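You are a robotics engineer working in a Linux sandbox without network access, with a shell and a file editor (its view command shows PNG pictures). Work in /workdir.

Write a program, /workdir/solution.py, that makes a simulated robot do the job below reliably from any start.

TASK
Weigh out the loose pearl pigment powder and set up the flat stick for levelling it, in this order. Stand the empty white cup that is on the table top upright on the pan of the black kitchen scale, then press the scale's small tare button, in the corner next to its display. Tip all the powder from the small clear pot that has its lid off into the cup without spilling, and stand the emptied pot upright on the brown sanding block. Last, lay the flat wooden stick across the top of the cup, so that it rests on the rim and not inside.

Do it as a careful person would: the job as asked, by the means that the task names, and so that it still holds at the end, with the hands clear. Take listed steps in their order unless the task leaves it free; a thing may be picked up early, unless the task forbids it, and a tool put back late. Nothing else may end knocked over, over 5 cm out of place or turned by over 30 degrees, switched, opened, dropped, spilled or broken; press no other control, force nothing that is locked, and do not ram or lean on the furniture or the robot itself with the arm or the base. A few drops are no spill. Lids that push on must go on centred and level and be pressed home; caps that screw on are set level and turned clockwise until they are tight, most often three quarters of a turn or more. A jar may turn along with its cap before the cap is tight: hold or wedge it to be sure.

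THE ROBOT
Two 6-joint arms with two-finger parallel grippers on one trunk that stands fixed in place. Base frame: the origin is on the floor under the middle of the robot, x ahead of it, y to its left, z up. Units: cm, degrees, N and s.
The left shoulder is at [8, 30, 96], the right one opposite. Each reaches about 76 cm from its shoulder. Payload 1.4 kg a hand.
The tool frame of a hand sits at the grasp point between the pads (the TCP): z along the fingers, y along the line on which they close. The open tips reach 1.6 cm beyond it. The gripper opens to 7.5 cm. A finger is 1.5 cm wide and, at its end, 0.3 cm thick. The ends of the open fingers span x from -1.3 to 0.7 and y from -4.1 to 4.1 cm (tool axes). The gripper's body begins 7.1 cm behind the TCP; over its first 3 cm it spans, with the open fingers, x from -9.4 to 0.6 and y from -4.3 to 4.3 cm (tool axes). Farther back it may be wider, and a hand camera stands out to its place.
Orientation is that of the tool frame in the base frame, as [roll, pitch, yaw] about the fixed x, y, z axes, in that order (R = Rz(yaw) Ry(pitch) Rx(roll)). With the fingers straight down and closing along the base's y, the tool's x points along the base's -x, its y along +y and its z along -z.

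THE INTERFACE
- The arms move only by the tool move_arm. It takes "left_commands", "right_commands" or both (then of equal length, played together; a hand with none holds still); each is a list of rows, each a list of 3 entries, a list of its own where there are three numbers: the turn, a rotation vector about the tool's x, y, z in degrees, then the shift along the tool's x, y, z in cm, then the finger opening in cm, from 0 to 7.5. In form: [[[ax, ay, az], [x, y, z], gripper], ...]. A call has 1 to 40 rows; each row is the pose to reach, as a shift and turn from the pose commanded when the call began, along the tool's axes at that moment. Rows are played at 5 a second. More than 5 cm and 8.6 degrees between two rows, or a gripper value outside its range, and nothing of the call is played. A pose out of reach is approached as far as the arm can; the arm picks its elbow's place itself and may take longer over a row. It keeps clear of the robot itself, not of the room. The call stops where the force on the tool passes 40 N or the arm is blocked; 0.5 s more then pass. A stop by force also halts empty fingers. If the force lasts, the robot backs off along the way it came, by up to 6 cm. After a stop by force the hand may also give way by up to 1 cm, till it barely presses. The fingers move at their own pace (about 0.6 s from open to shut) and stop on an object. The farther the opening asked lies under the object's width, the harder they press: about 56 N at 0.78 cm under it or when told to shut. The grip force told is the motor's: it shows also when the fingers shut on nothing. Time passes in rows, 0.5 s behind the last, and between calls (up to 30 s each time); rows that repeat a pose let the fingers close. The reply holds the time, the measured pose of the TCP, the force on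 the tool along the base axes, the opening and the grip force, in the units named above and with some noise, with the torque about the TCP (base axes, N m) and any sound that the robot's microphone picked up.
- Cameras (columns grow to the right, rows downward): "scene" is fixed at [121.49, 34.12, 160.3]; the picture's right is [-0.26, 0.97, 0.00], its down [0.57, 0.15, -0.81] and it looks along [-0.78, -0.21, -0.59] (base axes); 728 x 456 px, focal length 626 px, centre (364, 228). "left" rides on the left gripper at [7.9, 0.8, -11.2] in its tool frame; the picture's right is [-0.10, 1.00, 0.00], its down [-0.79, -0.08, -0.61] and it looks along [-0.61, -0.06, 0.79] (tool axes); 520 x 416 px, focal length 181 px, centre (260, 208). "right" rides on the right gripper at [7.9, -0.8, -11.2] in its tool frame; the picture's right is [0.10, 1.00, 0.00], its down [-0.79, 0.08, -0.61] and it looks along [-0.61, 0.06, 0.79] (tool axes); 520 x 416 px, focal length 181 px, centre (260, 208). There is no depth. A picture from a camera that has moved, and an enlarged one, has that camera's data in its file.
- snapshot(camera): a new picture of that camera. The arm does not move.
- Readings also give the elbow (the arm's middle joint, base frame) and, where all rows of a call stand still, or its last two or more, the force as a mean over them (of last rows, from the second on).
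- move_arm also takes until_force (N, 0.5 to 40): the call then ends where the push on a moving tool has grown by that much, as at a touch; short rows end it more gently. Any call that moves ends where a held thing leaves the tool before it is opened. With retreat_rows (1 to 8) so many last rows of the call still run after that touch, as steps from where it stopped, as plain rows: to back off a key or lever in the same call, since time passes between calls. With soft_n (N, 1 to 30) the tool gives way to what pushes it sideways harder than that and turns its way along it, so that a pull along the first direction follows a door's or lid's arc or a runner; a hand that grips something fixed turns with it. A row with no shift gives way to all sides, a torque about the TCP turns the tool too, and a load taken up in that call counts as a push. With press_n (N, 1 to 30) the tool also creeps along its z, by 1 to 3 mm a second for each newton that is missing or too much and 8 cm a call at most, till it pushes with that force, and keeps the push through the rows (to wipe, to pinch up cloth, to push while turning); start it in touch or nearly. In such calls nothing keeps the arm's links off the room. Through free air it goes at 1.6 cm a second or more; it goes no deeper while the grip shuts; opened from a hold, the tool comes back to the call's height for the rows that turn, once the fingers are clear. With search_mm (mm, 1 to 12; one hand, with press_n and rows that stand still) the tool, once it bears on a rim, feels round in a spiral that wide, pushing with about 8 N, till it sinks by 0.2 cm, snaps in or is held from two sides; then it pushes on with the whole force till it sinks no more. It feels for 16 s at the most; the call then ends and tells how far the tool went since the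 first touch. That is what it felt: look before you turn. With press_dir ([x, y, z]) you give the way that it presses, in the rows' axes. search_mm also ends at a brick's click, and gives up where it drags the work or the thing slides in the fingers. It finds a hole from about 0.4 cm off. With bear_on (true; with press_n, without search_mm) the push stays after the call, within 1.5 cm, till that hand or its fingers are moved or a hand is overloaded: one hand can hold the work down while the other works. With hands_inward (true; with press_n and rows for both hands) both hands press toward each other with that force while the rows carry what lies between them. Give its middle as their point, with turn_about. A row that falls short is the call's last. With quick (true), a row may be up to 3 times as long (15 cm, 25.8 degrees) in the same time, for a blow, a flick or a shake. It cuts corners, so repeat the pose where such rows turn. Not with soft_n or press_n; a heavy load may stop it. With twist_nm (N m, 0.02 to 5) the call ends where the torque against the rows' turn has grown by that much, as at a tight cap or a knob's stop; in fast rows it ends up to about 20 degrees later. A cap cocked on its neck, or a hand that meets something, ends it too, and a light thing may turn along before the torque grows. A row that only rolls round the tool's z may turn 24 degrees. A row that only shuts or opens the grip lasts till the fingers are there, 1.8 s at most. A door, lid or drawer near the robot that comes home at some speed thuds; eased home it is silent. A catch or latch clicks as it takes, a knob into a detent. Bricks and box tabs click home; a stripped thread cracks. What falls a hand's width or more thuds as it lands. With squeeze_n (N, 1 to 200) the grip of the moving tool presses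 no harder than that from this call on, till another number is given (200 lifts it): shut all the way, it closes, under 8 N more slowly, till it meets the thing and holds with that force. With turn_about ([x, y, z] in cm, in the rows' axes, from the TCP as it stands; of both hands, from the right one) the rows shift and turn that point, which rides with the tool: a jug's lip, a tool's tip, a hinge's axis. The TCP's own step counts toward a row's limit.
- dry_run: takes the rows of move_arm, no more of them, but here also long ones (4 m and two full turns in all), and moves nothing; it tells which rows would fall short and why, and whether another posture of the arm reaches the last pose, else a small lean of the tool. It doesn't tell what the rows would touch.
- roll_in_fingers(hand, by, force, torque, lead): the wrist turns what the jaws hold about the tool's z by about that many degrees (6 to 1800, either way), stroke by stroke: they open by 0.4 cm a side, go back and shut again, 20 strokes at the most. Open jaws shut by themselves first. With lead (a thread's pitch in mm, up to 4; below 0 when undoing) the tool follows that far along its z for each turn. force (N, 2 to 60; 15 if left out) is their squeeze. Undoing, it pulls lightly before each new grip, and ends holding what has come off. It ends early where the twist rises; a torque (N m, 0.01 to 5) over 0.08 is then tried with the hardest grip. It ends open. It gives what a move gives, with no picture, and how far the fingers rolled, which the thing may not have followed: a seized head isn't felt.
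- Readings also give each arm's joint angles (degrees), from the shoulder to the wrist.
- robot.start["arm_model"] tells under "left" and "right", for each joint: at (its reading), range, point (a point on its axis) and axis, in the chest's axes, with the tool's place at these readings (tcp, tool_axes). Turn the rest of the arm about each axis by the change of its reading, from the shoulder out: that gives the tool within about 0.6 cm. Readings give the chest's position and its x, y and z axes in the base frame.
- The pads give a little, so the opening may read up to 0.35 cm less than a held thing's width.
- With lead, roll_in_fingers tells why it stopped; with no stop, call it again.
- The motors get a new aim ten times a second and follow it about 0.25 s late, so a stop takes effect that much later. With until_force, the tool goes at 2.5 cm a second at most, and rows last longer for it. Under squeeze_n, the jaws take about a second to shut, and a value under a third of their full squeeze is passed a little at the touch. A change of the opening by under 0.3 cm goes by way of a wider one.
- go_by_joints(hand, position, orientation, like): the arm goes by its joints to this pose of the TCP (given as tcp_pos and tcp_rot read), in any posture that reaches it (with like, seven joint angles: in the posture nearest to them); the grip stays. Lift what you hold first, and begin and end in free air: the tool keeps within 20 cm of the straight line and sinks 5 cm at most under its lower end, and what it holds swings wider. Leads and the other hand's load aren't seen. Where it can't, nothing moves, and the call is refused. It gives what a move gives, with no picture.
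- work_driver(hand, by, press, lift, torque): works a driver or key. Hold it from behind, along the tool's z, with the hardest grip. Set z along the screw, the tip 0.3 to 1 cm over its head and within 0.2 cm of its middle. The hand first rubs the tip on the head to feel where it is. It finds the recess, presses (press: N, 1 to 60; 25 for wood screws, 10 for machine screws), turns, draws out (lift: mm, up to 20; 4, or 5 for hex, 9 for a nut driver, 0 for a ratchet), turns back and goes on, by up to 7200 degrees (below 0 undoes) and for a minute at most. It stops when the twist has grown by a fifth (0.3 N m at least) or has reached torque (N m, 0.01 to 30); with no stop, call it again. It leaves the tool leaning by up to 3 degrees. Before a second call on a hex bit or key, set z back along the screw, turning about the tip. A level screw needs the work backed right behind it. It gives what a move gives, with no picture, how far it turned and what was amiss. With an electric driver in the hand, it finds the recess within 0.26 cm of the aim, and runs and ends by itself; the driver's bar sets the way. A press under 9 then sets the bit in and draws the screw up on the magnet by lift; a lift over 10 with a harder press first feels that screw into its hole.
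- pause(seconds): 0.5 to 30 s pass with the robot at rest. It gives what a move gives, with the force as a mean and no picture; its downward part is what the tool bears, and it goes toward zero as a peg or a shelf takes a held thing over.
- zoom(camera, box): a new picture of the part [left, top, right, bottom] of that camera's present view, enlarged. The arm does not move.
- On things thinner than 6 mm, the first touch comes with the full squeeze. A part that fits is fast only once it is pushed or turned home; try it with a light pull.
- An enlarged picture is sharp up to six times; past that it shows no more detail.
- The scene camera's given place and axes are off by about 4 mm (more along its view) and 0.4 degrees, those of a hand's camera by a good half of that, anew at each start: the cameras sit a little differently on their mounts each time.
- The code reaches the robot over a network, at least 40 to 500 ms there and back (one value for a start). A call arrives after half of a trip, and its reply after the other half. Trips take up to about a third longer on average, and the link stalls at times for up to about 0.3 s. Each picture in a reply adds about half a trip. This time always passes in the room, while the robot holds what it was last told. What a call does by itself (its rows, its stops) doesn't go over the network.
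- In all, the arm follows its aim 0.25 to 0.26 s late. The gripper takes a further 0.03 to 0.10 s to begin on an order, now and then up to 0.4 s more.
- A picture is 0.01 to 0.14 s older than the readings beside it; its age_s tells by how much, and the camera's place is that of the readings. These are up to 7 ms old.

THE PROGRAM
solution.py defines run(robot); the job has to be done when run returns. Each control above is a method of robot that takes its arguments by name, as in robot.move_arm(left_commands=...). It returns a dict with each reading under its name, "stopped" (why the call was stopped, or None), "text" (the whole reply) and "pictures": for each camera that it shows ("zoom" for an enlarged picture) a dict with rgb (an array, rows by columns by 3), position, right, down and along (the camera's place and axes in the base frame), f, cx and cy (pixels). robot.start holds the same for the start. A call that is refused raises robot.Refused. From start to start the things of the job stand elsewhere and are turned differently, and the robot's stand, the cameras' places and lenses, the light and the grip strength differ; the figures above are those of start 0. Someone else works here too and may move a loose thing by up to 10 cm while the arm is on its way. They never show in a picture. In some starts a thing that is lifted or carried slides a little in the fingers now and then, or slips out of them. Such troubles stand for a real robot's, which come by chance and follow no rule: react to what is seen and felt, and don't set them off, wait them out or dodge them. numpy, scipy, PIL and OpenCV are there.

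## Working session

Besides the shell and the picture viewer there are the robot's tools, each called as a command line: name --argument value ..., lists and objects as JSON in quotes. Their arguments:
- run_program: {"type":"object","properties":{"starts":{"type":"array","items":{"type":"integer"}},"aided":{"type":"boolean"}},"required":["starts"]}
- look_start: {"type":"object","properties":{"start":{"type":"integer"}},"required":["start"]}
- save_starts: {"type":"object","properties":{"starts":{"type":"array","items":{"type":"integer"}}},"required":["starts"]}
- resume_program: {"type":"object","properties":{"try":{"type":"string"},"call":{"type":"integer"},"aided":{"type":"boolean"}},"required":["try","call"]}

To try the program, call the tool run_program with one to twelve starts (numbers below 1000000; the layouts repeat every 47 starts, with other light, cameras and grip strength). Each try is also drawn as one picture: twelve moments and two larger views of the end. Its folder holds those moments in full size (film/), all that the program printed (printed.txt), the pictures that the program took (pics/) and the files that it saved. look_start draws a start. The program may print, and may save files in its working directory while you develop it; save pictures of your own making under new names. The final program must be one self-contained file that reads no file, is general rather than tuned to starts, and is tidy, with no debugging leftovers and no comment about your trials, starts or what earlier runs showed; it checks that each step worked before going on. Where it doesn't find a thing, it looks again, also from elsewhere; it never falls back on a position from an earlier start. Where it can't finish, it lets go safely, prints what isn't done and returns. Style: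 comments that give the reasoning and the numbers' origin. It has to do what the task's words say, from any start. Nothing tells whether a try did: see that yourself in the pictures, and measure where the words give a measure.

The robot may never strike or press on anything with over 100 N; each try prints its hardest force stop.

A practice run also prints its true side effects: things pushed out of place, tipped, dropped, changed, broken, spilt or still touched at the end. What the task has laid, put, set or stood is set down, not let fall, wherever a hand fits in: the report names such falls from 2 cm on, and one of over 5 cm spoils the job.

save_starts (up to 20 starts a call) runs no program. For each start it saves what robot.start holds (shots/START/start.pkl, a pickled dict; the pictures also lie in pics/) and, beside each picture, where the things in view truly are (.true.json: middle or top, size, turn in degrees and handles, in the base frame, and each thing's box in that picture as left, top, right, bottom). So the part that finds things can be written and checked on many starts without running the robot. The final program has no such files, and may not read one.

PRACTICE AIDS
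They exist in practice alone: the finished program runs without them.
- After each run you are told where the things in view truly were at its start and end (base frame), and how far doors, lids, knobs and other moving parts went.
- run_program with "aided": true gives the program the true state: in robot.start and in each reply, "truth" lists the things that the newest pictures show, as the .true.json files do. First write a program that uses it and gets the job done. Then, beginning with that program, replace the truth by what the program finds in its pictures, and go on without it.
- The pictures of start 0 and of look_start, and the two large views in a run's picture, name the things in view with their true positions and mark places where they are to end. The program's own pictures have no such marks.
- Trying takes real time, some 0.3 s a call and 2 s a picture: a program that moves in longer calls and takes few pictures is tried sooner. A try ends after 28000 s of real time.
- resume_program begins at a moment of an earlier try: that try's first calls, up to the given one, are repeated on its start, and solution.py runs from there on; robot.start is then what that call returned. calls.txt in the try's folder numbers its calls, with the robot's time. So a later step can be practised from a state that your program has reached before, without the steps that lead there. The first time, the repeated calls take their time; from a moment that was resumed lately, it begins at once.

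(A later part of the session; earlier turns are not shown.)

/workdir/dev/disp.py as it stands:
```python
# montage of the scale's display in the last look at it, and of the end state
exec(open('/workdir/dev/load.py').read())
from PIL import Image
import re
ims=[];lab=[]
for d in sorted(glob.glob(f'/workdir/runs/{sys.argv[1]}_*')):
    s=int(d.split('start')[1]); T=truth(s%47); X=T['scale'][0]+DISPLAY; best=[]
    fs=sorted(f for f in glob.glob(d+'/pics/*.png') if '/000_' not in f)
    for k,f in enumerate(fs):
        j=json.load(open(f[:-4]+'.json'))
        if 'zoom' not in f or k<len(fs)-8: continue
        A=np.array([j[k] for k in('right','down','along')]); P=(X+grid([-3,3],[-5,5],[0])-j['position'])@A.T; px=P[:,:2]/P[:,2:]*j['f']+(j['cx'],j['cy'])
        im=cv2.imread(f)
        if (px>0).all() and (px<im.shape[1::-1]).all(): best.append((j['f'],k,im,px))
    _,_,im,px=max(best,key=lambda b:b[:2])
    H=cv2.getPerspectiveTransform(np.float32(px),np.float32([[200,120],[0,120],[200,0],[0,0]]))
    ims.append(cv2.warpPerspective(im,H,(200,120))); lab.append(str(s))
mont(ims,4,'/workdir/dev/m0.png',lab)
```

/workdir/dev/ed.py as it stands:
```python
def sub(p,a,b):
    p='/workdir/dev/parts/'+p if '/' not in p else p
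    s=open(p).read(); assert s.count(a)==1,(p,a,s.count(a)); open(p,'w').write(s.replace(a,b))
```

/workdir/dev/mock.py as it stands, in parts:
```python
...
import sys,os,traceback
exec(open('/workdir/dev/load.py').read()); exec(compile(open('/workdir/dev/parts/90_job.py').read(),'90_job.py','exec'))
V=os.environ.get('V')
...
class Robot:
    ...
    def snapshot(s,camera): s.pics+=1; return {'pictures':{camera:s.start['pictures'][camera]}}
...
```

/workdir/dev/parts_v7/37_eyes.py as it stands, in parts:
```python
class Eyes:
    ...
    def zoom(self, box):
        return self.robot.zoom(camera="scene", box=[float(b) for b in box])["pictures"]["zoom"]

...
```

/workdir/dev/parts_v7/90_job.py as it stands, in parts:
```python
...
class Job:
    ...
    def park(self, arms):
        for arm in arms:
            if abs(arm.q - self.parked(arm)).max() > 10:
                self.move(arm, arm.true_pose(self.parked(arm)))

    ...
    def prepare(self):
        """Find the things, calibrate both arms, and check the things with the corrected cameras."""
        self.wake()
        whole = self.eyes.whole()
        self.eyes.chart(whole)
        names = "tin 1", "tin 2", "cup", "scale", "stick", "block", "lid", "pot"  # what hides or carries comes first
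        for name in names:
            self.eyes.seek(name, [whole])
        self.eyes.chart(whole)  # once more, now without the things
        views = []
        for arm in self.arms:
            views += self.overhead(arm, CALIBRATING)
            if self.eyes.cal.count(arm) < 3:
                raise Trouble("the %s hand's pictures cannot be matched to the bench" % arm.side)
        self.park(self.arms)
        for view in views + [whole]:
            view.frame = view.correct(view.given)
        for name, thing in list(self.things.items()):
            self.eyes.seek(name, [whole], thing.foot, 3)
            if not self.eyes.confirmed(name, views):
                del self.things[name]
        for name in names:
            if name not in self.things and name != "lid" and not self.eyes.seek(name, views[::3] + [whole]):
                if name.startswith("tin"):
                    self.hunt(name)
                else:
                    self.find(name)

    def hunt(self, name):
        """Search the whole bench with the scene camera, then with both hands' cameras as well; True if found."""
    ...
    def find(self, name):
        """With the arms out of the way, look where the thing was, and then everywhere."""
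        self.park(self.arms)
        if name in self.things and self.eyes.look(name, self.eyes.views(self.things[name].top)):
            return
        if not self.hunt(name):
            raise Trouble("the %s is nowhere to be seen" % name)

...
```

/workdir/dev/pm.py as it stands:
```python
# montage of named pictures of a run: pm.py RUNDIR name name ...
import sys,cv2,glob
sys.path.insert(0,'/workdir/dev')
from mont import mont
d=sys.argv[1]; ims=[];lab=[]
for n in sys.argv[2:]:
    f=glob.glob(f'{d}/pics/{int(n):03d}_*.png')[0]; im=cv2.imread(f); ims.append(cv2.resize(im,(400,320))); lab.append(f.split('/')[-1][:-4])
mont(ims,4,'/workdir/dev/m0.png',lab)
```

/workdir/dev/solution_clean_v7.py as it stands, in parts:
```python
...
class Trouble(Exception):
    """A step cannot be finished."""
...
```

```bash
cd /workdir && sed -n 84,150p dev/parts/40_plan.py; cat > solution.py <<'E'
def run(robot):
    print(robot.start["text"])
    r = robot.snapshot(camera="left")
    print([t for t in r.get("truth", []) if "pot" in str(t)])
    r = robot.zoom(camera="left", box=[180,140,340,280])
    r = robot.zoom(camera="scene", box=[230,200,360,330])
    print([t for t in r.get("truth", []) if "pot" in str(t)])
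E
```

```text
class Grip:
    """One manner of holding a thing, in its variants.

    `ways` are tool poses in the thing's frame, from the hold back to a stand-off; `cost` ranks them. `opening`
    is that of the approach, and `held` the span of finger gaps that mean the thing is between the pads. Squeezes
    of 20 and 25 N hold a few grams very firmly and spare the thin plastic.
    """

    def __init__(self, use):
        back = np.array([0, 1.5, 3, 4.5])[:, None]
        if use == "cup":
            # At 8.8 cm it is wider than the hand opens, so its wall is pinched just under the rim, with the
            # fingers rolled to the wall's slope. A steep hand is best, but only a flat one reaches far. The
            # fingertip's square corner dips in so far that the rim cuts it in a chord of 4.2 cm, centred on the
            # pinch, as a longer chord tilts the cup. But it dips 1.4 cm at least, since a stretched arm's height
            # is 0.5 cm in doubt, and it goes no more than 0.8 cm past the cup's middle, or 0 if reach is short.
            side, pitch, past = grid([-1, 1], np.arange(30, 83, 2.5), [0.8, 0]).T
            axes = about(0, -side * 6) @ pointing(0 * pitch, pitch)
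            ahead, deep, _ = 2.1 * heading(180 - 2 * pitch).T
            corner = np.c_[np.minimum(ahead, past), side * 3.95, 9.5 - deep.clip(1.4)]
            holds, away = pose(axes, corner - axes @ (0.7, 0, 1.6)), back * (-0.4, 0, 1)
            self.cost, self.opening, self.squeeze, self.held = pitch / 4 - 3 * past, 3.0, 20, (0.1, 1.8)
        elif use == "pour":
            # Level and low on the pot: a roll of the wrist then tips it, and the fingers are far from its mouth.
            pitch = np.array([90.0, 82, 75])
            holds = pose(pointing(0 * pitch, pitch), (-0.4, 0, 1.8))
            away = np.array([(0, 0, 0), (-2, 0, 0.5), (-4, 0, 1.5), (-6, 0, 3)])
            self.cost, self.opening, self.squeeze, self.held = 0 * pitch, 7.5, 25, (4.3, 6.0)
        elif use == "pot":
            # Slanting, since the camera under a level hand would hit the bench beside the low block.
            pitch = np.arange(30, 66, 2.5)
            holds, away = pose(pointing(0 * pitch, pitch), (-0.5, 0, 2.3)), back * (-0.7, 0, 1)
            self.cost, self.opening, self.squeeze, self.held = abs(pitch - 50) / 10, 7.5, 25, (4.3, 6.0)
        elif use == "pot on its side":
            # Across the body of a fallen pot, from any slant that lets the hand stand it up afterwards.
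            pitch = np.arange(-60, 111, 10.0)
            axes = pointing(0 * pitch, pitch)
            holds, away = pose(axes, 2.0 * UP - 0.3 * axes[:, :, 2]), -1.2 * back * axes[:, None, :, 2]
            self.cost, self.opening, self.squeeze, self.held = abs(pitch - 60) / 60, 7.0, 25, (4.3, 6.0)
        elif use == "pot by its rim":
            # For a pot that stands too close to something for the open hand: the fingertips pinch its neck.
            side, pitch = grid([-1, 1], np.arange(20, 66, 5)).T
            axes = pointing(0 * pitch, pitch)
            holds = pose(axes, np.outer(side, (0, 2.35, 0)) + (0.2, 0, 3.2) - axes @ (0.7, 0, 1.6))
            away = back * (-0.4, 0, 1)
            self.cost, self.opening, self.squeeze, self.held = pitch / 10, 2.0, 20, (0.05, 1.2)
        else:
            # The stick, by its flats, near an end: that stands out over the tin, and later over the cup's rim.
            # It is too thin to show in the finger gap, so only the pictures tell whether it is held.
            yaw, roll = grid(np.arange(-90, 91, 15), [-90, 90]).T
            holds = pose(pointing(yaw, 90 + 0 * yaw, roll), (-8.3, 0, 0.3))
            away = np.array([0, -1.5, -3.5, -5.5])[:, None] * heading(yaw)[:, None] + np.outer([0, 0, 0.3, 2], UP)
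            self.cost, self.opening, self.squeeze, self.held = abs(yaw) / 90, 3.0, 20, (-1, 0.6)
        self.ways = shifted(holds[:, None], away)

    def holds(self, gap):
        return self.held[0] < gap < self.held[1]


def level_under(thing, things):
    """The height of the bench, or of what stands on it, below a thing."""
    return max([BENCH] + [t.top[2] for t in things if t.distance(thing.foot * (1, 1, 0) + t.top[2] * UP) < 1])


def drawn_in(arm, frame):
    """The pose, moved towards the arm's base if it is within 1.2 cm of the full stretch, where a hand hardly rises."""
    return shifted(frame, -max(0, 1.2 - arm.true_angles(frame)[1]) * heading(bearing(frame[:3, 3] - arm.base)))
```

resume_program --try "045_start176" --call 91 --aided true

```text
start 176: the program ran to its end; ended at 219 s after 3 calls; force stops 0; side effects: pearl pot is still touched; picture: runs/047_start176/film.png
truly, at the start (base frame, cm): mixing cup middle [66.0, 34.3, 94.7], turned -90.0 degrees; kitchen scale pan top [57.8, 18.3, 91.8], turned -90.0 degrees; kitchen scale tare button middle [47.4, 12.8, 91.9], slid to -0.0 (shut 0.0, open 0.2); pearl pigment pot middle [60.3, 0.8, 104.0], turned -110.0 degrees; sanding block middle [44.2, -20.8, 91.5], turned 76.0 degrees; stir stick middle [53.0, 43.3, 101.9], turned -105.0 degrees; gloss paint tin middle [53.0, 43.3, 95.9], turned -90.0 degrees; kitchen scale middle [56.0, 18.3, 90.9], turned -90.0 degrees; lid middle [47.0, 1.3, 90.5], turned -90.0 degrees; glove drawer middle [61.4, -5.5, 76.5], slid to 0.0 (shut 0.0, open 38.0); clamp drawer middle [61.5, 55.2, 76.5], slid to 0.0 (shut 0.0, open 38.0); gloss paint tin middle [60.0, 1.3, 95.9], turned -90.0 degrees; mixing drawer middle [61.5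, -56.8, 76.5], slid to 0.0 (shut 0.0, open 38.0)
truly, at the end (base frame, cm): mixing cup middle [58.5, 18.1, 96.5], turned -105.0 degrees; kitchen scale tare button middle [47.4, 12.8, 91.9], slid to -0.0 (shut 0.0, open 0.2); pearl pigment pot middle [60.5, 1.0, 105.7], turned -109.0 degrees; sanding block middle [44.2, -20.8, 91.5], turned 76.0 degrees; stir stick middle [53.0, 43.3, 101.9], turned -105.0 degrees; gloss paint tin middle [60.0, 1.3, 95.9], turned -90.0 degrees; lid middle [47.0, 1.3, 90.5], turned -90.0 degrees; kitchen scale middle [56.0, 18.3, 90.9], turned -90.0 degrees; gloss paint tin middle [53.0, 43.3, 95.9], turned -90.0 degrees
truly, parts that move: kitchen scale tare button slides from 0 (shut) to 2 (open) mm: -0 at the start, -0 to 2 on the way, -0 at the end; glove drawer slides from 0 (shut) to 380 (open) mm: 0 at the start, 0 to 0 on the way, 0 at the end; clamp drawer slides from 0 (shut) to 380 (open) mm: 0 at the start, 0 to 0 on the way, 0 at the end; mixing drawer slides from 0 (shut) to 380 (open) mm: 0 at the start, 0 to 0 on the way, 0 at the end
clock: 218.4
left_tcp_pos: [60.63, 1.23, 105.46]
left_tcp_rot: [172.2, 89.4, 141.3]
left_wrist_force: [5.1, -2.1, -2.3]
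left_ft_torque: [-0.03, -0.07, 0.01]
left_finger_gap: 5.13
left_finger_force: 24.5
left_joint angles: [26.6, 27.8, 0.0, 97.4, -34.6, 85.7, -0.1]
left_elbow: [18.83, 23.68, 119.48]
right_tcp_pos: [11.91, -52.95, 112.19]
right_tcp_rot: [179.3, 40.0, 104.3]
right_wrist_force: [0.5, -0.2, 0.9]
right_ft_torque: [-0.04, -0.02, -0.04]
right_finger_gap: 7.51
right_finger_force: 0.1
right_joint angles: [-76.1, -26.0, 0.0, 97.0, 69.1, 89.1, -0.3]
right_elbow: [3.46, -20.61, 119.55]
left joints allow a turn about the tool's z of: [110.0, -110.0]
chest position: [0.02, 0.01, 96.0]
chest axes: [[1.0, 0.0, 0.0], [0.0, 1.0, 0.0], [0.0, 0.0, 1.0]]
[{'name': 'pearl pigment pot', 'centre': [60.5, 1.0, 105.6], 'size': [5.6, 5.6, 4.4], 'yaw': -109.0, 'tilt': 1, 'foot_top_z': [103.4, 107.9]}]
[{'name': 'pearl pigment pot', 'centre': [60.5, 1.0, 105.7], 'size': [5.6, 5.6, 4.4], 'yaw': -109.0, 'tilt': 1, 'foot_top_z': [103.4, 107.9]}]
```

```bash
cd /workdir && ls runs/047_start176/pics | tail; python3 - <<'E'
import cv2,glob,numpy as np
fs=sorted(glob.glob('/workdir/runs/047_start176/pics/*zoom.png'))[-2:]
ims=[cv2.imread(f) for f in fs]
ims=[cv2.resize(i,(int(i.shape[1]*640/i.shape[0]),640)) for i in ims]
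cv2.imwrite('/workdir/dev/m0.png',np.hstack(ims))
E
```

```text
116_left.json
116_left.png
117_zoom.json
117_zoom.png
118_zoom.json
118_zoom.png
```

View /workdir/dev/m0.png

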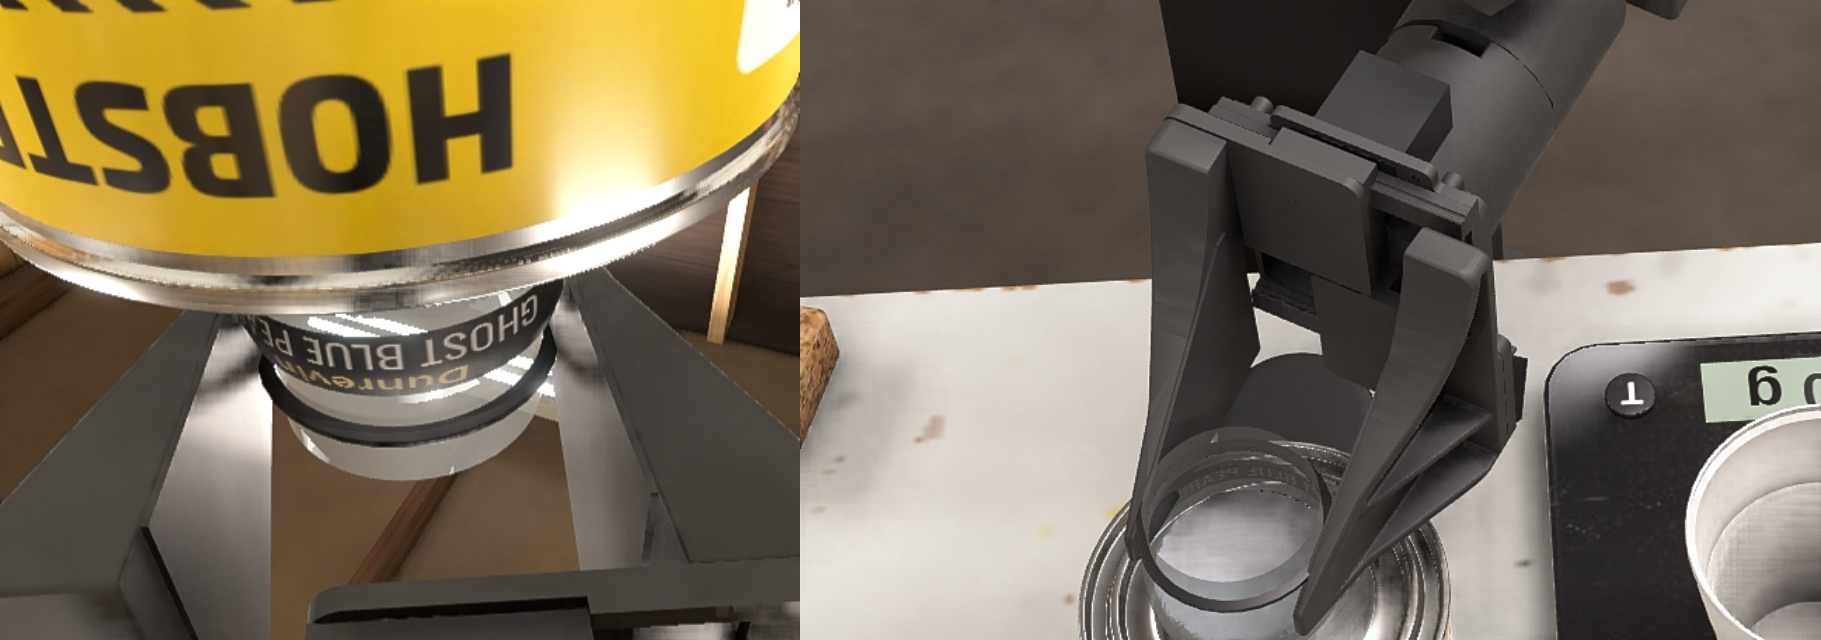

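```bash
cd /workdir && python3 - <<'E'
import sys
sys.path.insert(0,'dev')
from ed import sub
sub('90_job.py' if False else 'dev/parts/90_job.py' if False else '90_job.py', '''        del self.things[name]
        self.find(name)
        if self.things[name].lies''', '''        del self.things[name]
        self.park(self.arms)
        if not self.hunt(name):
            raise Trouble("the %s slipped out of the fingers and was not found in a pose to be picked up from" % name)
        if self.things[name].lies''')
E
cat dev/ed.py; sh dev/final.sh; diff solution.py dev/solution_clean_v7.py; python3 dev/disp.py 045
```

```text
def sub(p,a,b):
    p='/workdir/dev/parts/'+p if '/' not in p else p
    s=open(p).read(); assert s.count(a)==1,(p,a,s.count(a)); open(p,'w').write(s.replace(a,b))
1804 solution.py
1615,1617c1615
<         self.park(self.arms)
<         if not self.hunt(name):
<             raise Trouble("the %s slipped out of the fingers and was not found in a pose to be picked up from" % name)
---
>         self.find(name)
```

View /workdir/dev/m0.png

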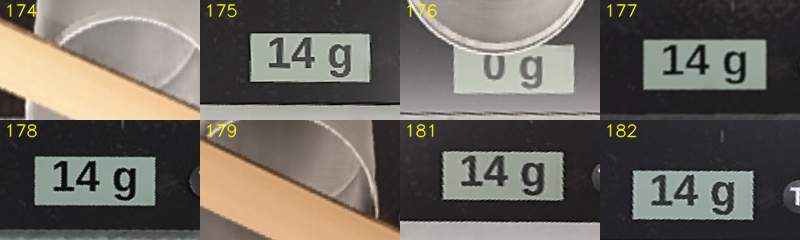

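run_program --starts '[183,184,185,186,187,188,189,190]'

```text
start 183: the program ran to its end; ended at 564 s after 212 calls; force stops 0; side effects: none; picture: runs/048_start183/film.png
truly, at the start (base frame, cm): mixing cup middle [74.6, 9.6, 94.7], turned -27.0 degrees; kitchen scale pan top [57.8, 2.8, 91.8], turned -90.0 degrees; kitchen scale tare button middle [47.4, -2.7, 91.9], slid to -0.0 (shut 0.0, open 0.2); pearl pigment pot middle [59.0, -15.9, 104.0], turned -86.0 degrees; sanding block middle [49.1, -30.4, 91.5], turned 131.0 degrees; stir stick middle [53.0, 27.8, 101.9], turned -105.0 degrees; lid middle [47.0, -14.2, 90.5], turned -90.0 degrees; gloss paint tin middle [53.0, 27.8, 95.9], turned -90.0 degrees; mixing drawer middle [61.5, -36.8, 76.5], slid to 0.0 (shut 0.0, open 38.0); gloss paint tin middle [60.0, -14.2, 95.9], turned -90.0 degrees; glove drawer middle [61.4, 14.5, 76.5], slid to 0.0 (shut 0.0, open 38.0); kitchen scale middle [56.0, 2.8, 90.9], turned -90.0 degrees
truly, at the end (base frame, cm): mixing cup middle [57.7, 3.2, 96.5], turned -37.0 degrees; kitchen scale pan top [57.8, 2.8, 91.8], turned -90.0 degrees; kitchen scale tare button middle [47.4, -2.7, 91.9], slid to -0.0 (shut 0.0, open 0.2); pearl pigment pot middle [49.6, -30.1, 95.2], turned -76.0 degrees; sanding block middle [49.1, -30.4, 91.5], turned 131.0 degrees; stir stick middle [57.7, 3.0, 101.4], turned -105.0 degrees
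truly, parts that move: kitchen scale tare button slides from 0 (shut) to 2 (open) mm: -0 at the start, -0 to 1.8 on the way, -0 at the end; mixing drawer slides from 0 (shut) to 380 (open) mm: 0 at the start, 0 to 0 on the way, 0 at the end; glove drawer slides from 0 (shut) to 380 (open) mm: 0 at the start, 0 to 0 on the way, 0 at the end; heat gun fan turns from 0 (shut) to 360 (open) degrees: 0 at the start, 0 to 0 on the way, 0 at the end
Done: the powder is in the tared cup, the pot is on the block and the stick lies across the rim.

start 184: the program ran to its end; ended at 374 s after 170 calls; force stops 0; side effects: none; picture: runs/048_start184/film.png
truly, at the start (base frame, cm): mixing cup middle [61.0, 28.5, 94.7], turned -90.0 degrees; kitchen scale pan top [52.8, 12.5, 91.8], turned -90.0 degrees; kitchen scale tare button middle [42.4, 7.0, 91.9], slid to -0.0 (shut 0.0, open 0.2); pearl pigment pot middle [55.4, -6.2, 104.0], turned 88.0 degrees; sanding block middle [57.3, -25.9, 91.5], turned 99.0 degrees; stir stick middle [48.0, 37.5, 101.9], turned -105.0 degrees; gloss paint tin middle [48.0, 37.5, 95.9], turned -90.0 degrees; kitchen scale middle [51.0, 12.5, 90.9], turned -90.0 degrees; lid middle [42.0, -4.5, 90.5], turned -90.0 degrees; glove drawer middle [56.4, -10.5, 76.5], slid to 0.0 (shut 0.0, open 38.0); clamp drawer middle [56.5, 50.2, 76.5], slid to 0.0 (shut 0.0, open 38.0); gloss paint tin middle [55.0, -4.5, 95.9], turned -90.0 degrees; mixing drawer middle [56.5, -61.8, 76.5], slid to 0.0 (shut 0.0, open 38.0)
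truly, at the end (base frame, cm): mixing cup middle [52.7, 12.2, 96.5], turned -107.0 degrees; kitchen scale pan top [52.8, 12.5, 91.8], turned -90.0 degrees; kitchen scale tare button middle [42.4, 7.0, 91.9], slid to -0.0 (shut 0.0, open 0.2); pearl pigment pot middle [57.5, -26.1, 95.2], turned 117.0 degrees; sanding block middle [57.3, -25.9, 91.5], turned 99.0 degrees; stir stick middle [52.9, 12.0, 101.4], turned -104.0 degrees
truly, parts that move: kitchen scale tare button slides from 0 (shut) to 2 (open) mm: -0 at the start, -0 to 2 on the way, -0 at the end; glove drawer slides from 0 (shut) to 380 (open) mm: 0 at the start, 0 to 0 on the way, 0 at the end; clamp drawer slides from 0 (shut) to 380 (open) mm: 0 at the start, 0 to 0 on the way, 0 at the end; mixing drawer slides from 0 (shut) to 380 (open) mm: 0 at the start, 0 to 0 on the way, 0 at the end; cam clamp lever turns from 0 (shut) to 90 (open) degrees: 0 at the start, 0 to 0 on the way, 0 at the end
Done: the powder is in the tared cup, the pot is on the block and the stick lies across the rim.

start 185: the program ran to its end; ended at 420 s after 167 calls; force stops 0; side effects: none; picture: runs/048_start185/film.png
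truly, at the start (base frame, cm): mixing cup middle [66.0, 28.0, 94.7], turned -90.0 degrees; kitchen scale pan top [57.8, 12.0, 91.8], turned -90.0 degrees; kitchen scale tare button middle [47.4, 6.5, 91.9], slid to -0.0 (shut 0.0, open 0.2); pearl pigment pot middle [61.5, -5.7, 104.0], turned -109.0 degrees; sanding block middle [54.5, -23.4, 91.5], turned 158.0 degrees; stir stick middle [53.0, 37.0, 101.9], turned -105.0 degrees; gloss paint tin middle [53.0, 37.0, 95.9], turned -90.0 degrees; lid middle [47.0, -5.0, 90.5], turned -90.0 degrees; kitchen scale middle [56.0, 12.0, 90.9], turned -90.0 degrees; gloss paint tin middle [60.0, -5.0, 95.9], turned -90.0 degrees; glove drawer middle [61.4, -5.5, 76.5], slid to 0.0 (shut 0.0, open 38.0); clamp drawer middle [61.5, 55.2, 76.5], slid to 0.0 (shut 0.0, open 38.0); mixing drawer middle [61.5, -56.8, 76.5], slid to 0.0 (shut 0.0, open 38.0)
truly, at the end (base frame, cm): mixing cup middle [57.8, 12.1, 96.5], turned -90.0 degrees; kitchen scale pan top [57.8, 12.0, 91.8], turned -90.0 degrees; kitchen scale tare button middle [47.4, 6.5, 91.9], slid to -0.0 (shut 0.0, open 0.2); pearl pigment pot middle [54.4, -23.4, 95.2], turned -149.0 degrees; sanding block middle [54.5, -23.4, 91.5], turned 158.0 degrees; stir stick middle [58.0, 11.6, 101.4], turned -105.0 degrees
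truly, parts that move: kitchen scale tare button slides from 0 (shut) to 2 (open) mm: -0 at the start, -0 to 1.5 on the way, -0 at the end; glove drawer slides from 0 (shut) to 380 (open) mm: 0 at the start, 0 to 0 on the way, 0 at the end; clamp drawer slides from 0 (shut) to 380 (open) mm: 0 at the start, 0 to 0 on the way, 0 at the end; mixing drawer slides from 0 (shut) to 380 (open) mm: 0 at the start, 0 to 0 on the way, 0 at the end; cam clamp lever turns from 0 (shut) to 90 (open) degrees: 0 at the start, 0 to 0 on the way, 0 at the end
Done: the powder is in the tared cup, the pot is on the block and the stick lies across the rim.

start 186: the program ran to its end; ended at 427 s after 179 calls; force stops 0; side effects: none; picture: runs/048_start186/film.png
truly, at the start (base frame, cm): mixing cup middle [72.9, 32.3, 94.7], turned 30.0 degrees; kitchen scale pan top [52.8, 16.7, 91.8], turned -90.0 degrees; kitchen scale tare button middle [42.4, 11.2, 91.9], slid to -0.0 (shut 0.0, open 0.2); pearl pigment pot middle [55.7, -2.4, 104.0], turned 98.0 degrees; sanding block middle [52.8, -24.2, 91.5], turned -162.0 degrees; stir stick middle [48.0, 41.7, 101.9], turned -105.0 degrees; gloss paint tin middle [48.0, 41.7, 95.9], turned -90.0 degrees; kitchen scale middle [51.0, 16.7, 90.9], turned -90.0 degrees; glove drawer middle [56.4, 29.5, 76.5], slid to 0.0 (shut 0.0, open 38.0); mixing drawer middle [56.5, -21.8, 76.5], slid to 0.0 (shut 0.0, open 38.0); lid middle [42.0, -0.3, 90.5], turned -90.0 degrees; heat gun fan middle [66.2, -44.7, 93.4], turned to 0.0 degrees (shut 0.0, open 360.0); gloss paint tin middle [55.0, -0.3, 95.9], turned -90.0 degrees
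truly, at the end (base frame, cm): mixing cup middle [53.0, 16.7, 96.5], turned 35.0 degrees; kitchen scale pan top [52.8, 16.7, 91.8], turned -90.0 degrees; kitchen scale tare button middle [42.4, 11.2, 91.9], slid to -0.0 (shut 0.0, open 0.2); pearl pigment pot middle [52.7, -24.2, 95.2], turned 102.0 degrees; sanding block middle [52.8, -24.2, 91.5], turned -162.0 degrees; stir stick middle [53.7, 16.5, 101.4], turned -104.0 degrees; gloss paint tin middle [48.0, 41.7, 95.9], turned -90.0 degrees
truly, parts that move: kitchen scale tare button slides from 0 (shut) to 2 (open) mm: -0 at the start, -0 to 2 on the way, -0 at the end; glove drawer slides from 0 (shut) to 380 (open) mm: 0 at the start, 0 to 0 on the way, 0 at the end; mixing drawer slides from 0 (shut) to 380 (open) mm: 0 at the start, 0 to 0 on the way, 0 at the end; heat gun fan turns from 0 (shut) to 360 (open) degrees: 0 at the start, 0 to 0 on the way, 0 at the end
Done: the powder is in the tared cup, the pot is on the block and the stick lies across the rim.

start 187: the program ran to its end; ended at 417 s after 167 calls; force stops 0; side effects: none; picture: runs/048_start187/film.png
truly, at the start (base frame, cm): mixing cup middle [72.8, -0.3, 94.7], turned -131.0 degrees; kitchen scale pan top [52.8, -12.5, 91.8], turned -90.0 degrees; kitchen scale tare button middle [42.4, -18.0, 91.9], slid to -0.0 (shut 0.0, open 0.2); pearl pigment pot middle [53.8, -28.4, 104.0], turned 116.0 degrees; sanding block middle [43.8, -50.6, 91.5], turned -50.0 degrees; stir stick middle [48.0, 12.5, 101.9], turned -105.0 degrees; lid middle [42.0, -29.5, 90.5], turned -90.0 degrees; gloss paint tin middle [48.0, 12.5, 95.9], turned -90.0 degrees; gloss paint tin middle [55.0, -29.5, 95.9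], turned -90.0 degrees; kitchen scale middle [51.0, -12.5, 90.9], turned -90.0 degrees; glove drawer middle [56.4, -5.5, 76.5], slid to 0.0 (shut 0.0, open 38.0); clamp drawer middle [56.5, 55.2, 76.5], slid to 0.0 (shut 0.0, open 38.0); mixing drawer middle [56.5, -56.8, 76.5], slid to 0.0 (shut 0.0, open 38.0)
truly, at the end (base frame, cm): mixing cup middle [52.5, -12.7, 96.5], turned -127.0 degrees; kitchen scale pan top [52.8, -12.5, 91.8], turned -90.0 degrees; kitchen scale tare button middle [42.4, -18.0, 91.9], slid to -0.0 (shut 0.0, open 0.2); pearl pigment pot middle [43.7, -50.9, 95.2], turned 125.0 degrees; sanding block middle [43.8, -50.6, 91.5], turned -50.0 degrees; stir stick middle [52.8, -13.1, 101.4], turned -106.0 degrees
truly, parts that move: kitchen scale tare button slides from 0 (shut) to 2 (open) mm: -0 at the start, -0 to 2 on the way, -0 at the end; glove drawer slides from 0 (shut) to 380 (open) mm: 0 at the start, 0 to 0 on the way, 0 at the end; clamp drawer slides from 0 (shut) to 380 (open) mm: 0 at the start, 0 to 0 on the way, 0 at the end; mixing drawer slides from 0 (shut) to 380 (open) mm: 0 at the start, 0 to 0 on the way, 0 at the end; heat gun fan turns from 0 (shut) to 360 (open) degrees: 0 at the start, 0 to 0 on the way, 0 at the end
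Done: the powder is in the tared cup, the pot is on the block and the stick lies across the rim.

start 188: the program ran to its end; ended at 379 s after 171 calls; force stops 0; side effects: none; picture: runs/048_start188/film.png
truly, at the start (base frame, cm): mixing cup middle [69.5, 27.2, 94.7], turned -133.0 degrees; kitchen scale pan top [52.8, 17.6, 91.8], turned -90.0 degrees; kitchen scale tare button middle [42.4, 12.1, 91.9], slid to -0.0 (shut 0.0, open 0.2); pearl pigment pot middle [53.1, 0.3, 104.0], turned 154.0 degrees; sanding block middle [51.2, -24.1, 91.5], turned -1.0 degrees; stir stick middle [48.0, 42.6, 101.9], turned -105.0 degrees; gloss paint tin middle [48.0, 42.6, 95.9], turned -90.0 degrees; kitchen scale middle [51.0, 17.6, 90.9], turned -90.0 degrees; lid middle [42.0, 0.6, 90.5], turned -90.0 degrees; mixing drawer middle [56.5, -51.8, 76.5], slid to 0.0 (shut 0.0, open 38.0); gloss paint tin middle [55.0, 0.6, 95.9], turned -90.0 degrees; glove drawer middle [56.4, -0.5, 76.5], slid to 0.0 (shut 0.0, open 38.0); clamp drawer middle [56.5, 60.2, 76.5], slid to 0.0 (shut 0.0, open 38.0)
truly, at the end (base frame, cm): mixing cup middle [52.8, 17.4, 96.5], turned -133.0 degrees; kitchen scale pan top [52.8, 17.6, 91.8], turned -90.0 degrees; kitchen scale tare button middle [42.4, 12.1, 91.9], slid to -0.0 (shut 0.0, open 0.2); pearl pigment pot middle [51.4, -24.4, 95.2], turned 96.0 degrees; sanding block middle [51.2, -24.1, 91.5], turned -1.0 degrees; stir stick middle [52.9, 17.1, 101.4], turned -105.0 degrees; gloss paint tin middle [48.0, 42.6, 95.9], turned -90.0 degrees
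truly, parts that move: kitchen scale tare button slides from 0 (shut) to 2 (open) mm: -0 at the start, -0 to 2 on the way, -0 at the end; mixing drawer slides from 0 (shut) to 380 (open) mm: 0 at the start, 0 to 0 on the way, 0 at the end; glove drawer slides from 0 (shut) to 380 (open) mm: 0 at the start, 0 to 0 on the way, 0 at the end; clamp drawer slides from 0 (shut) to 380 (open) mm: 0 at the start, 0 to 0 on the way, 0 at the end
Done: the powder is in the tared cup, the pot is on the block and the stick lies across the rim.

start 189: the program ran to its end; ended at 434 s after 170 calls; force stops 0; side effects: none; picture: runs/048_start189/film.png
truly, at the start (base frame, cm): mixing cup middle [72.7, 1.8, 94.7], turned -8.0 degrees; kitchen scale pan top [52.8, -12.2, 91.8], turned -90.0 degrees; kitchen scale tare button middle [42.4, -17.7, 91.9], slid to -0.0 (shut 0.0, open 0.2); pearl pigment pot middle [56.2, -28.6, 104.0], turned 143.0 degrees; sanding block middle [51.2, -42.4, 91.5], turned -138.0 degrees; stir stick middle [48.0, 12.8, 101.9], turned -105.0 degrees; lid middle [42.0, -29.2, 90.5], turned -90.0 degrees; gloss paint tin middle [55.0, -29.2, 95.9], turned -90.0 degrees; gloss paint tin middle [48.0, 12.8, 95.9], turned -90.0 degrees; kitchen scale middle [51.0, -12.2, 90.9], turned -90.0 degrees; glove drawer middle [56.4, -10.5, 76.5], slid to 0.0 (shut 0.0, open 38.0); clamp drawer middle [56.5, 50.2, 76.5], slid to 0.0 (shut 0.0, open 38.0); mixing drawer middle [56.5, -61.8, 76.5], slid to 0.0 (shut 0.0, open 38.0)
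truly, at the end (base frame, cm): mixing cup middle [52.0, -12.5, 96.5], turned 11.0 degrees; kitchen scale pan top [52.8, -12.2, 91.8], turned -90.0 degrees; kitchen scale tare button middle [42.4, -17.7, 91.9], slid to -0.0 (shut 0.0, open 0.2); pearl pigment pot middle [51.5, -42.5, 95.2], turned 153.0 degrees; sanding block middle [51.2, -42.4, 91.5], turned -138.0 degrees; stir stick middle [52.4, -12.6, 101.4], turned -114.0 degrees; lid middle [42.0, -29.2, 90.5], turned -90.0 degrees
truly, parts that move: kitchen scale tare button slides from 0 (shut) to 2 (open) mm: -0 at the start, -0 to 2 on the way, -0 at the end; glove drawer slides from 0 (shut) to 380 (open) mm: 0 at the start, 0 to 0 on the way, 0 at the end; clamp drawer slides from 0 (shut) to 380 (open) mm: 0 at the start, 0 to 0 on the way, 0 at the end; mixing drawer slides from 0 (shut) to 380 (open) mm: 0 at the start, 0 to 0 on the way, 0 at the end; cam clamp lever turns from 0 (shut) to 90 (open) degrees: 0 at the start, 0 to 0 on the way, 0 at the end
Done: the powder is in the tared cup, the pot is on the block and the stick lies across the rim.

start 190: the program ran to its end; ended at 71 s after 27 calls; force stops 0; side effects: none; picture: runs/048_start190/film.png
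truly, at the start (base frame, cm): mixing cup middle [61.0, 22.5, 94.7], turned -90.0 degrees; kitchen scale pan top [52.8, 6.5, 91.8], turned -90.0 degrees; kitchen scale tare button middle [42.4, 1.0, 91.9], slid to -0.0 (shut 0.0, open 0.2); pearl pigment pot middle [54.5, -13.1, 104.0], turned 1.0 degrees; sanding block middle [47.5, -36.0, 91.5], turned -104.0 degrees; stir stick middle [48.0, 31.5, 101.9], turned -105.0 degrees; gloss paint tin middle [48.0, 31.5, 95.9], turned -90.0 degrees; lid middle [42.0, -10.5, 90.5], turned -90.0 degrees; kitchen scale middle [51.0, 6.5, 90.9], turned -90.0 degrees; gloss paint tin middle [55.0, -10.5, 95.9], turned -90.0 degrees; glove drawer middle [56.4, -10.5, 76.5], slid to 0.0 (shut 0.0, open 38.0); clamp drawer middle [56.5, 50.2, 76.5], slid to 0.0 (shut 0.0, open 38.0); mixing drawer middle [56.5, -61.8, 76.5], slid to 0.0 (shut 0.0, open 38.0)
truly, at the end (base frame, cm): mixing cup middle [61.0, 22.5, 94.7], turned -90.0 degrees; kitchen scale pan top [52.8, 6.5, 91.8], turned -90.0 degrees; kitchen scale tare button middle [42.4, 1.0, 91.9], slid to -0.0 (shut 0.0, open 0.2); pearl pigment pot middle [54.5, -13.1, 104.0], turned 1.0 degrees; sanding block middle [47.5, -36.0, 91.5], turned -104.0 degrees; stir stick middle [48.0, 31.5, 101.9], turned -105.0 degrees; gloss paint tin middle [48.0, 31.5, 95.9], turned -90.0 degrees
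truly, parts that move: kitchen scale tare button slides from 0 (shut) to 2 (open) mm: -0 at the start, -0 to -0 on the way, -0 at the end; glove drawer slides from 0 (shut) to 380 (open) mm: 0 at the start, 0 to 0 on the way, 0 at the end; clamp drawer slides from 0 (shut) to 380 (open) mm: 0 at the start, 0 to 0 on the way, 0 at the end; mixing drawer slides from 0 (shut) to 380 (open) mm: 0 at the start, 0 to 0 on the way, 0 at the end
Stopped: the left hand's pictures cannot be matched to the bench. Not done: finding the things, standing the cup on the scale, pressing tare, tipping the powder into the cup, standing the pot on the block, laying the stick across the cup, the last check.
```

```bash
cd /workdir && cat dev/disp.py; for s in 174 179 175; do echo $s; ls runs/045_start$s/pics/*.png | sed 's/.*\///' | tail -32 | tr '\n' ' '; echo; done; awk '{if($2-p>12)print p, $0; p=$2}' runs/045_start175/calls.txt
```

```text
# montage of the scale's display in the last look at it, and of the end state
exec(open('/workdir/dev/load.py').read())
from PIL import Image
import re
ims=[];lab=[]
for d in sorted(glob.glob(f'/workdir/runs/{sys.argv[1]}_*')):
    s=int(d.split('start')[1]); T=truth(s%47); X=T['scale'][0]+DISPLAY; best=[]
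    fs=sorted(f for f in glob.glob(d+'/pics/*.png') if '/000_' not in f)
    for k,f in enumerate(fs):
        j=json.load(open(f[:-4]+'.json'))
        if 'zoom' not in f or k<len(fs)-8: continue
        A=np.array([j[k] for k in('right','down','along')]); P=(X+grid([-3,3],[-5,5],[0])-j['position'])@A.T; px=P[:,:2]/P[:,2:]*j['f']+(j['cx'],j['cy'])
        im=cv2.imread(f)
        if (px>0).all() and (px<im.shape[1::-1]).all(): best.append((j['f'],k,im,px))
    _,_,im,px=max(best,key=lambda b:b[:2])
    H=cv2.getPerspectiveTransform(np.float32(px),np.float32([[200,120],[0,120],[200,0],[0,0]]))
    ims.append(cv2.warpPerspective(im,H,(200,120))); lab.append(str(s))
mont(ims,4,'/workdir/dev/m0.png',lab)
174
125_zoom.png 128_left.png 129_zoom.png 134_left.png 135_zoom.png 138_left.png 139_zoom.png 142_left.png 143_zoom.png 146_left.png 147_zoom.png 150_left.png 151_zoom.png 153_left.png 154_zoom.png 161_left.png 162_zoom.png 165_left.png 166_zoom.png 170_left.png 171_zoom.png 174_left.png 175_zoom.png 177_left.png 178_zoom.png 184_left.png 185_zoom.png 189_zoom.png 190_zoom.png 191_zoom.png 192_zoom.png 193_zoom.png 
179
129_zoom.png 131_left.png 132_zoom.png 137_left.png 139_zoom.png 144_right.png 145_zoom.png 149_right.png 150_zoom.png 153_right.png 154_zoom.png 157_right.png 158_zoom.png 160_right.png 161_zoom.png 166_right.png 167_zoom.png 172_left.png 173_zoom.png 178_left.png 179_zoom.png 182_left.png 183_zoom.png 185_left.png 186_zoom.png 192_left.png 193_zoom.png 197_zoom.png 198_zoom.png 199_zoom.png 200_zoom.png 201_zoom.png 
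175
135_zoom.png 137_left.png 138_zoom.png 143_left.png 144_zoom.png 151_right.png 152_zoom.png 156_right.png 157_zoom.png 163_right.png 164_zoom.png 166_right.png 167_zoom.png 170_right.png 171_zoom.png 176_right.png 177_zoom.png 183_left.png 184_zoom.png 187_left.png 188_zoom.png 192_left.png 193_zoom.png 195_left.png 196_zoom.png 201_left.png 202_zoom.png 206_zoom.png 207_zoom.png 208_zoom.png 209_zoom.png 210_zoom.png 
10.6 8 25.0 s move_arm
```

```bash
cd /workdir && ls runs/048_start190/pics/*.png | sed 's/.*\///' | tr '\n' ' '; python3 dev/pm.py runs/048_start190 $(ls runs/048_start190/pics/*.png | sed 's/.*\///' | grep -v ^000 | cut -c1-3 | head -16); cat dev/parts/30_cal.py
```

```text
000_left.png 000_right.png 000_scene.png 004_scene.png 005_zoom.png 006_zoom.png 007_zoom.png 008_zoom.png 011_left.png 013_left.png 016_left.png 018_left.png 021_left.png 024_left.png 027_left.png 029_left.png 032_left.png 

# ------------------------------------------------------------------------------------------------- calibration
# The hands are 2 to 6 degrees off their readings, which makes centimetres at the fingertips. The paint spots
# on the bench serve as a target: the scene camera maps them, and each hand picture that is matched to this map
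# tells where that hand truly is.


def speckles(rgb, size):
    """How much darker each pixel is than its surroundings; brown and yellow spots are darkest in blue."""
    blue = cv2.GaussianBlur(rgb[..., 2], (0, 0), 0.6)
    return np.clip(1 - blue / (cv2.medianBlur(blue, size) + 1.0), -0.05, 0.3).astype(np.float32)


def bare_bench(rgb, valid, size, margin):
    """The pixels that lie well inside light and nearly colourless areas."""
    smooth = cv2.medianBlur(rgb, size).astype(np.float32)
    value = smooth.max(2)
    pale = valid & (value > 0.55 * np.percentile(value[valid], 85)) & (value - smooth.min(2) < 0.22 * value)
    return cv2.erode(pale.astype(np.uint8), np.ones((margin, margin))) > 0


def peak_offset(before, at, after):
    """Where the parabola through three neighbouring values has its top."""
    return 0.5 * (before - after) / (before - 2 * at + after - 1e-9)


class BenchMap:
    """A plan of the spots, rows along x and columns along y, over all of the bench that the hands can see."""

    CORNER, SIZE = np.array([25.0, -85.0, BENCH]), (1130, 600)
    CELL = 0.15  # about one pixel of a hand camera at 30 cm

    def __init__(self, view):
        self.source = view.frame
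        warp, flags = self.homography(view), cv2.INTER_LINEAR | cv2.WARP_INVERSE_MAP
        flat = cv2.warpPerspective(view.rgb, warp, self.SIZE, flags=flags, borderMode=cv2.BORDER_REPLICATE)
        seen = cv2.warpPerspective(np.float32(~view.hidden), warp, self.SIZE, flags=flags) > 0.5
        self.valid = bare_bench(flat, seen, 21, 13)
        self.spots = speckles(flat, 25) * self.valid
        # The bench's near edge: the first row with some bench in it, less the margin that `bare_bench` cut off.
        self.front = self.CORNER[0] + self.CELL * np.argmax(self.valid.mean(1) > 0.15) - 1.5

    def homography(self, view):
        """From the plan's pixels to the picture's."""
        plan = np.column_stack([(0, self.CELL, 0), (self.CELL, 0, 0), self.CORNER - view.eye])
        return view.lens @ view.frame[:3, :3].T @ plan

    def scores(self, view, spots, reach, half, blur):
        """Pixels where spots are expected, and how well the patch round each fits at every shift within `reach`."""
        size, warp = view.shape[::-1], self.homography(view)
        doubled = np.array([[2, 0, 0.5], [0, 2, 0.5], [0, 0, 1]]) @ warp  # drawn large and shrunk, against aliasing
        drawn = cv2.resize(cv2.warpPerspective(self.spots, doubled, (2 * size[0], 2 * size[1])), size,
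                           interpolation=cv2.INTER_AREA)
        rays = view.rays(np.indices(size).T)
        valid = cv2.warpPerspective(np.uint8(self.valid), warp, size, flags=cv2.INTER_NEAREST) > 0
        valid &= (rays[..., 2] < -0.22 * np.linalg.norm(rays, axis=2)) & ~view.hidden  # grazing rays smear spots
        expected = cv2.GaussianBlur(drawn * valid, (0, 0), blur)
        seen = np.pad(cv2.GaussianBlur(spots, (0, 0), blur), reach)
        seen += np.random.default_rng(0).normal(0, 0.002, seen.shape).astype(np.float32)  # blank patches score 0
        valid[:half], valid[-half:], valid[:, :half], valid[:, -half:] = 0, 0, 0, 0
        corners = cv2.goodFeaturesToTrack(expected, 160, 0.01, 10, mask=np.uint8(valid), blockSize=7)
        corners = np.zeros((0, 2), int) if corners is None else corners.reshape(-1, 2).astype(int)
        maps = [cv2.matchTemplate(seen[v - half:v + half + 2 * reach + 1, u - half:u + half + 2 * reach + 1],
                                  expected[v - half:v + half + 1, u - half:u + half + 1], cv2.TM_CCOEFF_NORMED)
                for u, v in corners]
        return corners, np.array(maps)

    def align_roughly(self, view, spots):
        """Turn view.frame by the turn under 10 degrees (40 pixels) on which most patches agree."""
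        corners, maps = self.scores(view, spots, 40, 20, 1.6)
        if len(corners):
            votes = np.clip([cv2.dilate(m, np.ones((5, 5))) - 0.3 for m in maps], 0, 1) ** 2
            turns = grid(*[np.arange(-9.6, 10, 0.8)] * 3)
            turns = turn(turns[np.linalg.norm(turns, axis=1) < 10])
            p = view.rays(corners) @ view.frame[:3, :3] @ turns @ view.lens.T
            at = np.round(p[..., :2] / p[..., 2:] - corners + 40).astype(int)
            inside, at = ((at >= 0) & (at <= 80)).all(2), at.clip(0, 80)
            total = (votes[np.arange(len(corners)), at[..., 1], at[..., 0]] * inside).sum(1)
            view.frame = view.frame @ pose(turns[total.argmax()])

    def match(self, view, rough):
        """(Spots of the map, the pixels that show them), or None; moves view.frame to fit."""
        downward = (view.rays(np.indices(view.shape[::-1]).T)[..., 2] < -0.1) & ~view.hidden
        if downward.mean() < 0.05:
            return None
        spots, expected_eye = speckles(view.rgb, 19) * bare_bench(view.rgb, downward, 15, 9), view.eye
        if rough:
            self.align_roughly(view, spots)
        for reach, half, blur in [(8, 14, 1.0), (3, 12, 0.7), (2, 12, 0.7)]:
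            points, pixels = [], []
            for corner, m in zip(*self.scores(view, spots, reach, half, blur)):
                v, u = np.unravel_index(m.argmax(), m.shape)
                if m[v, u] > 0.55 and min(u, v) > 0 and max(u, v) < 2 * reach:
                    fine = u + peak_offset(*m[v, u - 1:u + 2]), v + peak_offset(*m[v - 1:v + 2, u])
                    points.append(view.on_bench(corner))
                    pixels.append(corner + fine - reach)
            if len(points) < 10:  # too few to outvote a false match in a pose of six unknowns
                return None
            points, pixels = np.array(points), np.array(pixels)

            def misfit(x):
                frame = view.frame @ nudge(x)
                return np.r_[(view.project(points, frame)[0] - pixels).ravel(), (frame[:3, 3] - expected_eye) / 2]

            fit = least_squares(misfit, np.zeros(6), loss="cauchy", f_scale=1.0 if reach > 4 else 0.4)
            view.frame = view.frame @ nudge(fit.x)
        good = np.linalg.norm(fit.fun[:-3].reshape(-1, 2), axis=1) < 0.8  # a true match is good to under a pixel
        return (points[good], pixels[good]) if good.sum() >= 10 and good.mean() > 0.6 else None


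class Calibration:
    """The errors of the scene camera and of both arms, fitted to all matched hand pictures so far."""

    # How large each error is likely to be, after the robot's description.
    SCENE = [0.4, 0.4, 0.4, 0.4, 0.4, 0.8]  # 0.4 degrees and 4 mm, more along its view
    ARM = [0.4, 0.6, 0.5, 2.5, 1.5, 2.5,  # the joints' zeros, in degrees; mostly in the light wrist
           0.001, 0.008, 0.01, 0.04, 0.1, 0.01,  # their give, in degrees per cm of lever
           0.5, 0.3, 0.01, 1.0, 0.3, 0.2,  # the footing: forward, it offsets 2.5 degrees of wrist over 24 cm
           0.2, 0.2, 0.2, 0.15, 0.15, 0.3]  # the camera's seat: half of the scene camera's error

    def __init__(self, arms):
        self.arms, self.map, self.records, self.scene = arms, None, [], np.eye(4)
        self.spread = np.array(self.SCENE + self.ARM * len(arms))
        self.x = np.zeros(len(self.spread))

    def adopt(self, x):
        x = x * self.spread
        self.scene = nudge(x[:6])
        for arm, part in zip(self.arms, x[6:].reshape(len(self.arms), -1)):
            arm.offset, arm.sag, arm.mount, arm.rise = part[:6], part[6:12], nudge(part[18:]), 0.0
            arm.footing = pose(place=arm.base) @ nudge(part[12:18]) @ pose(place=-arm.base)

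    def count(self, arm):
        return sum(record["arm"] is arm for record in self.records)

    def add(self, arm, view):
        """Keep a hand's picture for the fit; False if it cannot be matched to the bench."""
        q, believed = arm.q, view.frame
        matched = self.map.match(view, rough=self.count(arm) < 4)
        found, view.frame = view.frame, believed
        if matched is None:
            note("no match", arm.side)
            return False
        points, pixels = matched
        # A picture weighs by how firmly its spots, each good to 0.4 pixels, fix the camera's pose; but never as
        # better than 0.12 degrees and 0.7 mm, since the joints have some play that no model follows.
        base = view.project(points, found)[0]
        slope = np.transpose([(view.project(points, found @ nudge(d))[0] - base).ravel() / 0.01
                              for d in 0.01 * np.eye(6)])
        doubt = 0.4 ** 2 * np.linalg.inv(slope.T @ slope) + np.diag([0.12] * 3 + [0.07] * 3) ** 2
        source = self.map.source
        self.records.append({"arm": arm, "q": q, "view": view, "seat": np.linalg.inv(arm.forward(q)) @ view.given,
                             "rays": (points - source[:3, 3]) @ source[:3, :3], "pixels": pixels,
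                             "weights": np.linalg.inv(np.linalg.cholesky(doubt)) @ np.linalg.pinv(slope)})
        return True

    def misfits(self, x):
        self.adopt(x)
        scene, out = self.map.source @ self.scene, []
        for arm in self.arms:
            records = [r for r in self.records if r["arm"] is arm]
            tools = arm.true_pose(np.array([r["q"] for r in records])) if records else []
            for record, tool in zip(records, tools):
                rays = record["rays"] @ scene[:3, :3].T
                points = scene[:3, 3] + rays * ((BENCH - scene[2, 3]) / rays[:, 2:])
                pixels = record["view"].project(points, tool @ record["seat"] @ arm.mount)[0]
                out.append(record["weights"] @ (pixels - record["pixels"]).ravel())
        return np.concatenate(out + [x])

    def solve(self):
        fit = least_squares(self.misfits, self.x, loss="soft_l1", f_scale=2.0, ftol=1e-3)
        self.x = fit.x
        self.adopt(self.x)
        note("cal", [len(r["pixels"]) for r in self.records], np.linalg.norm(fit.fun[:-len(self.x)].reshape(-1, 6), axis=1))
```

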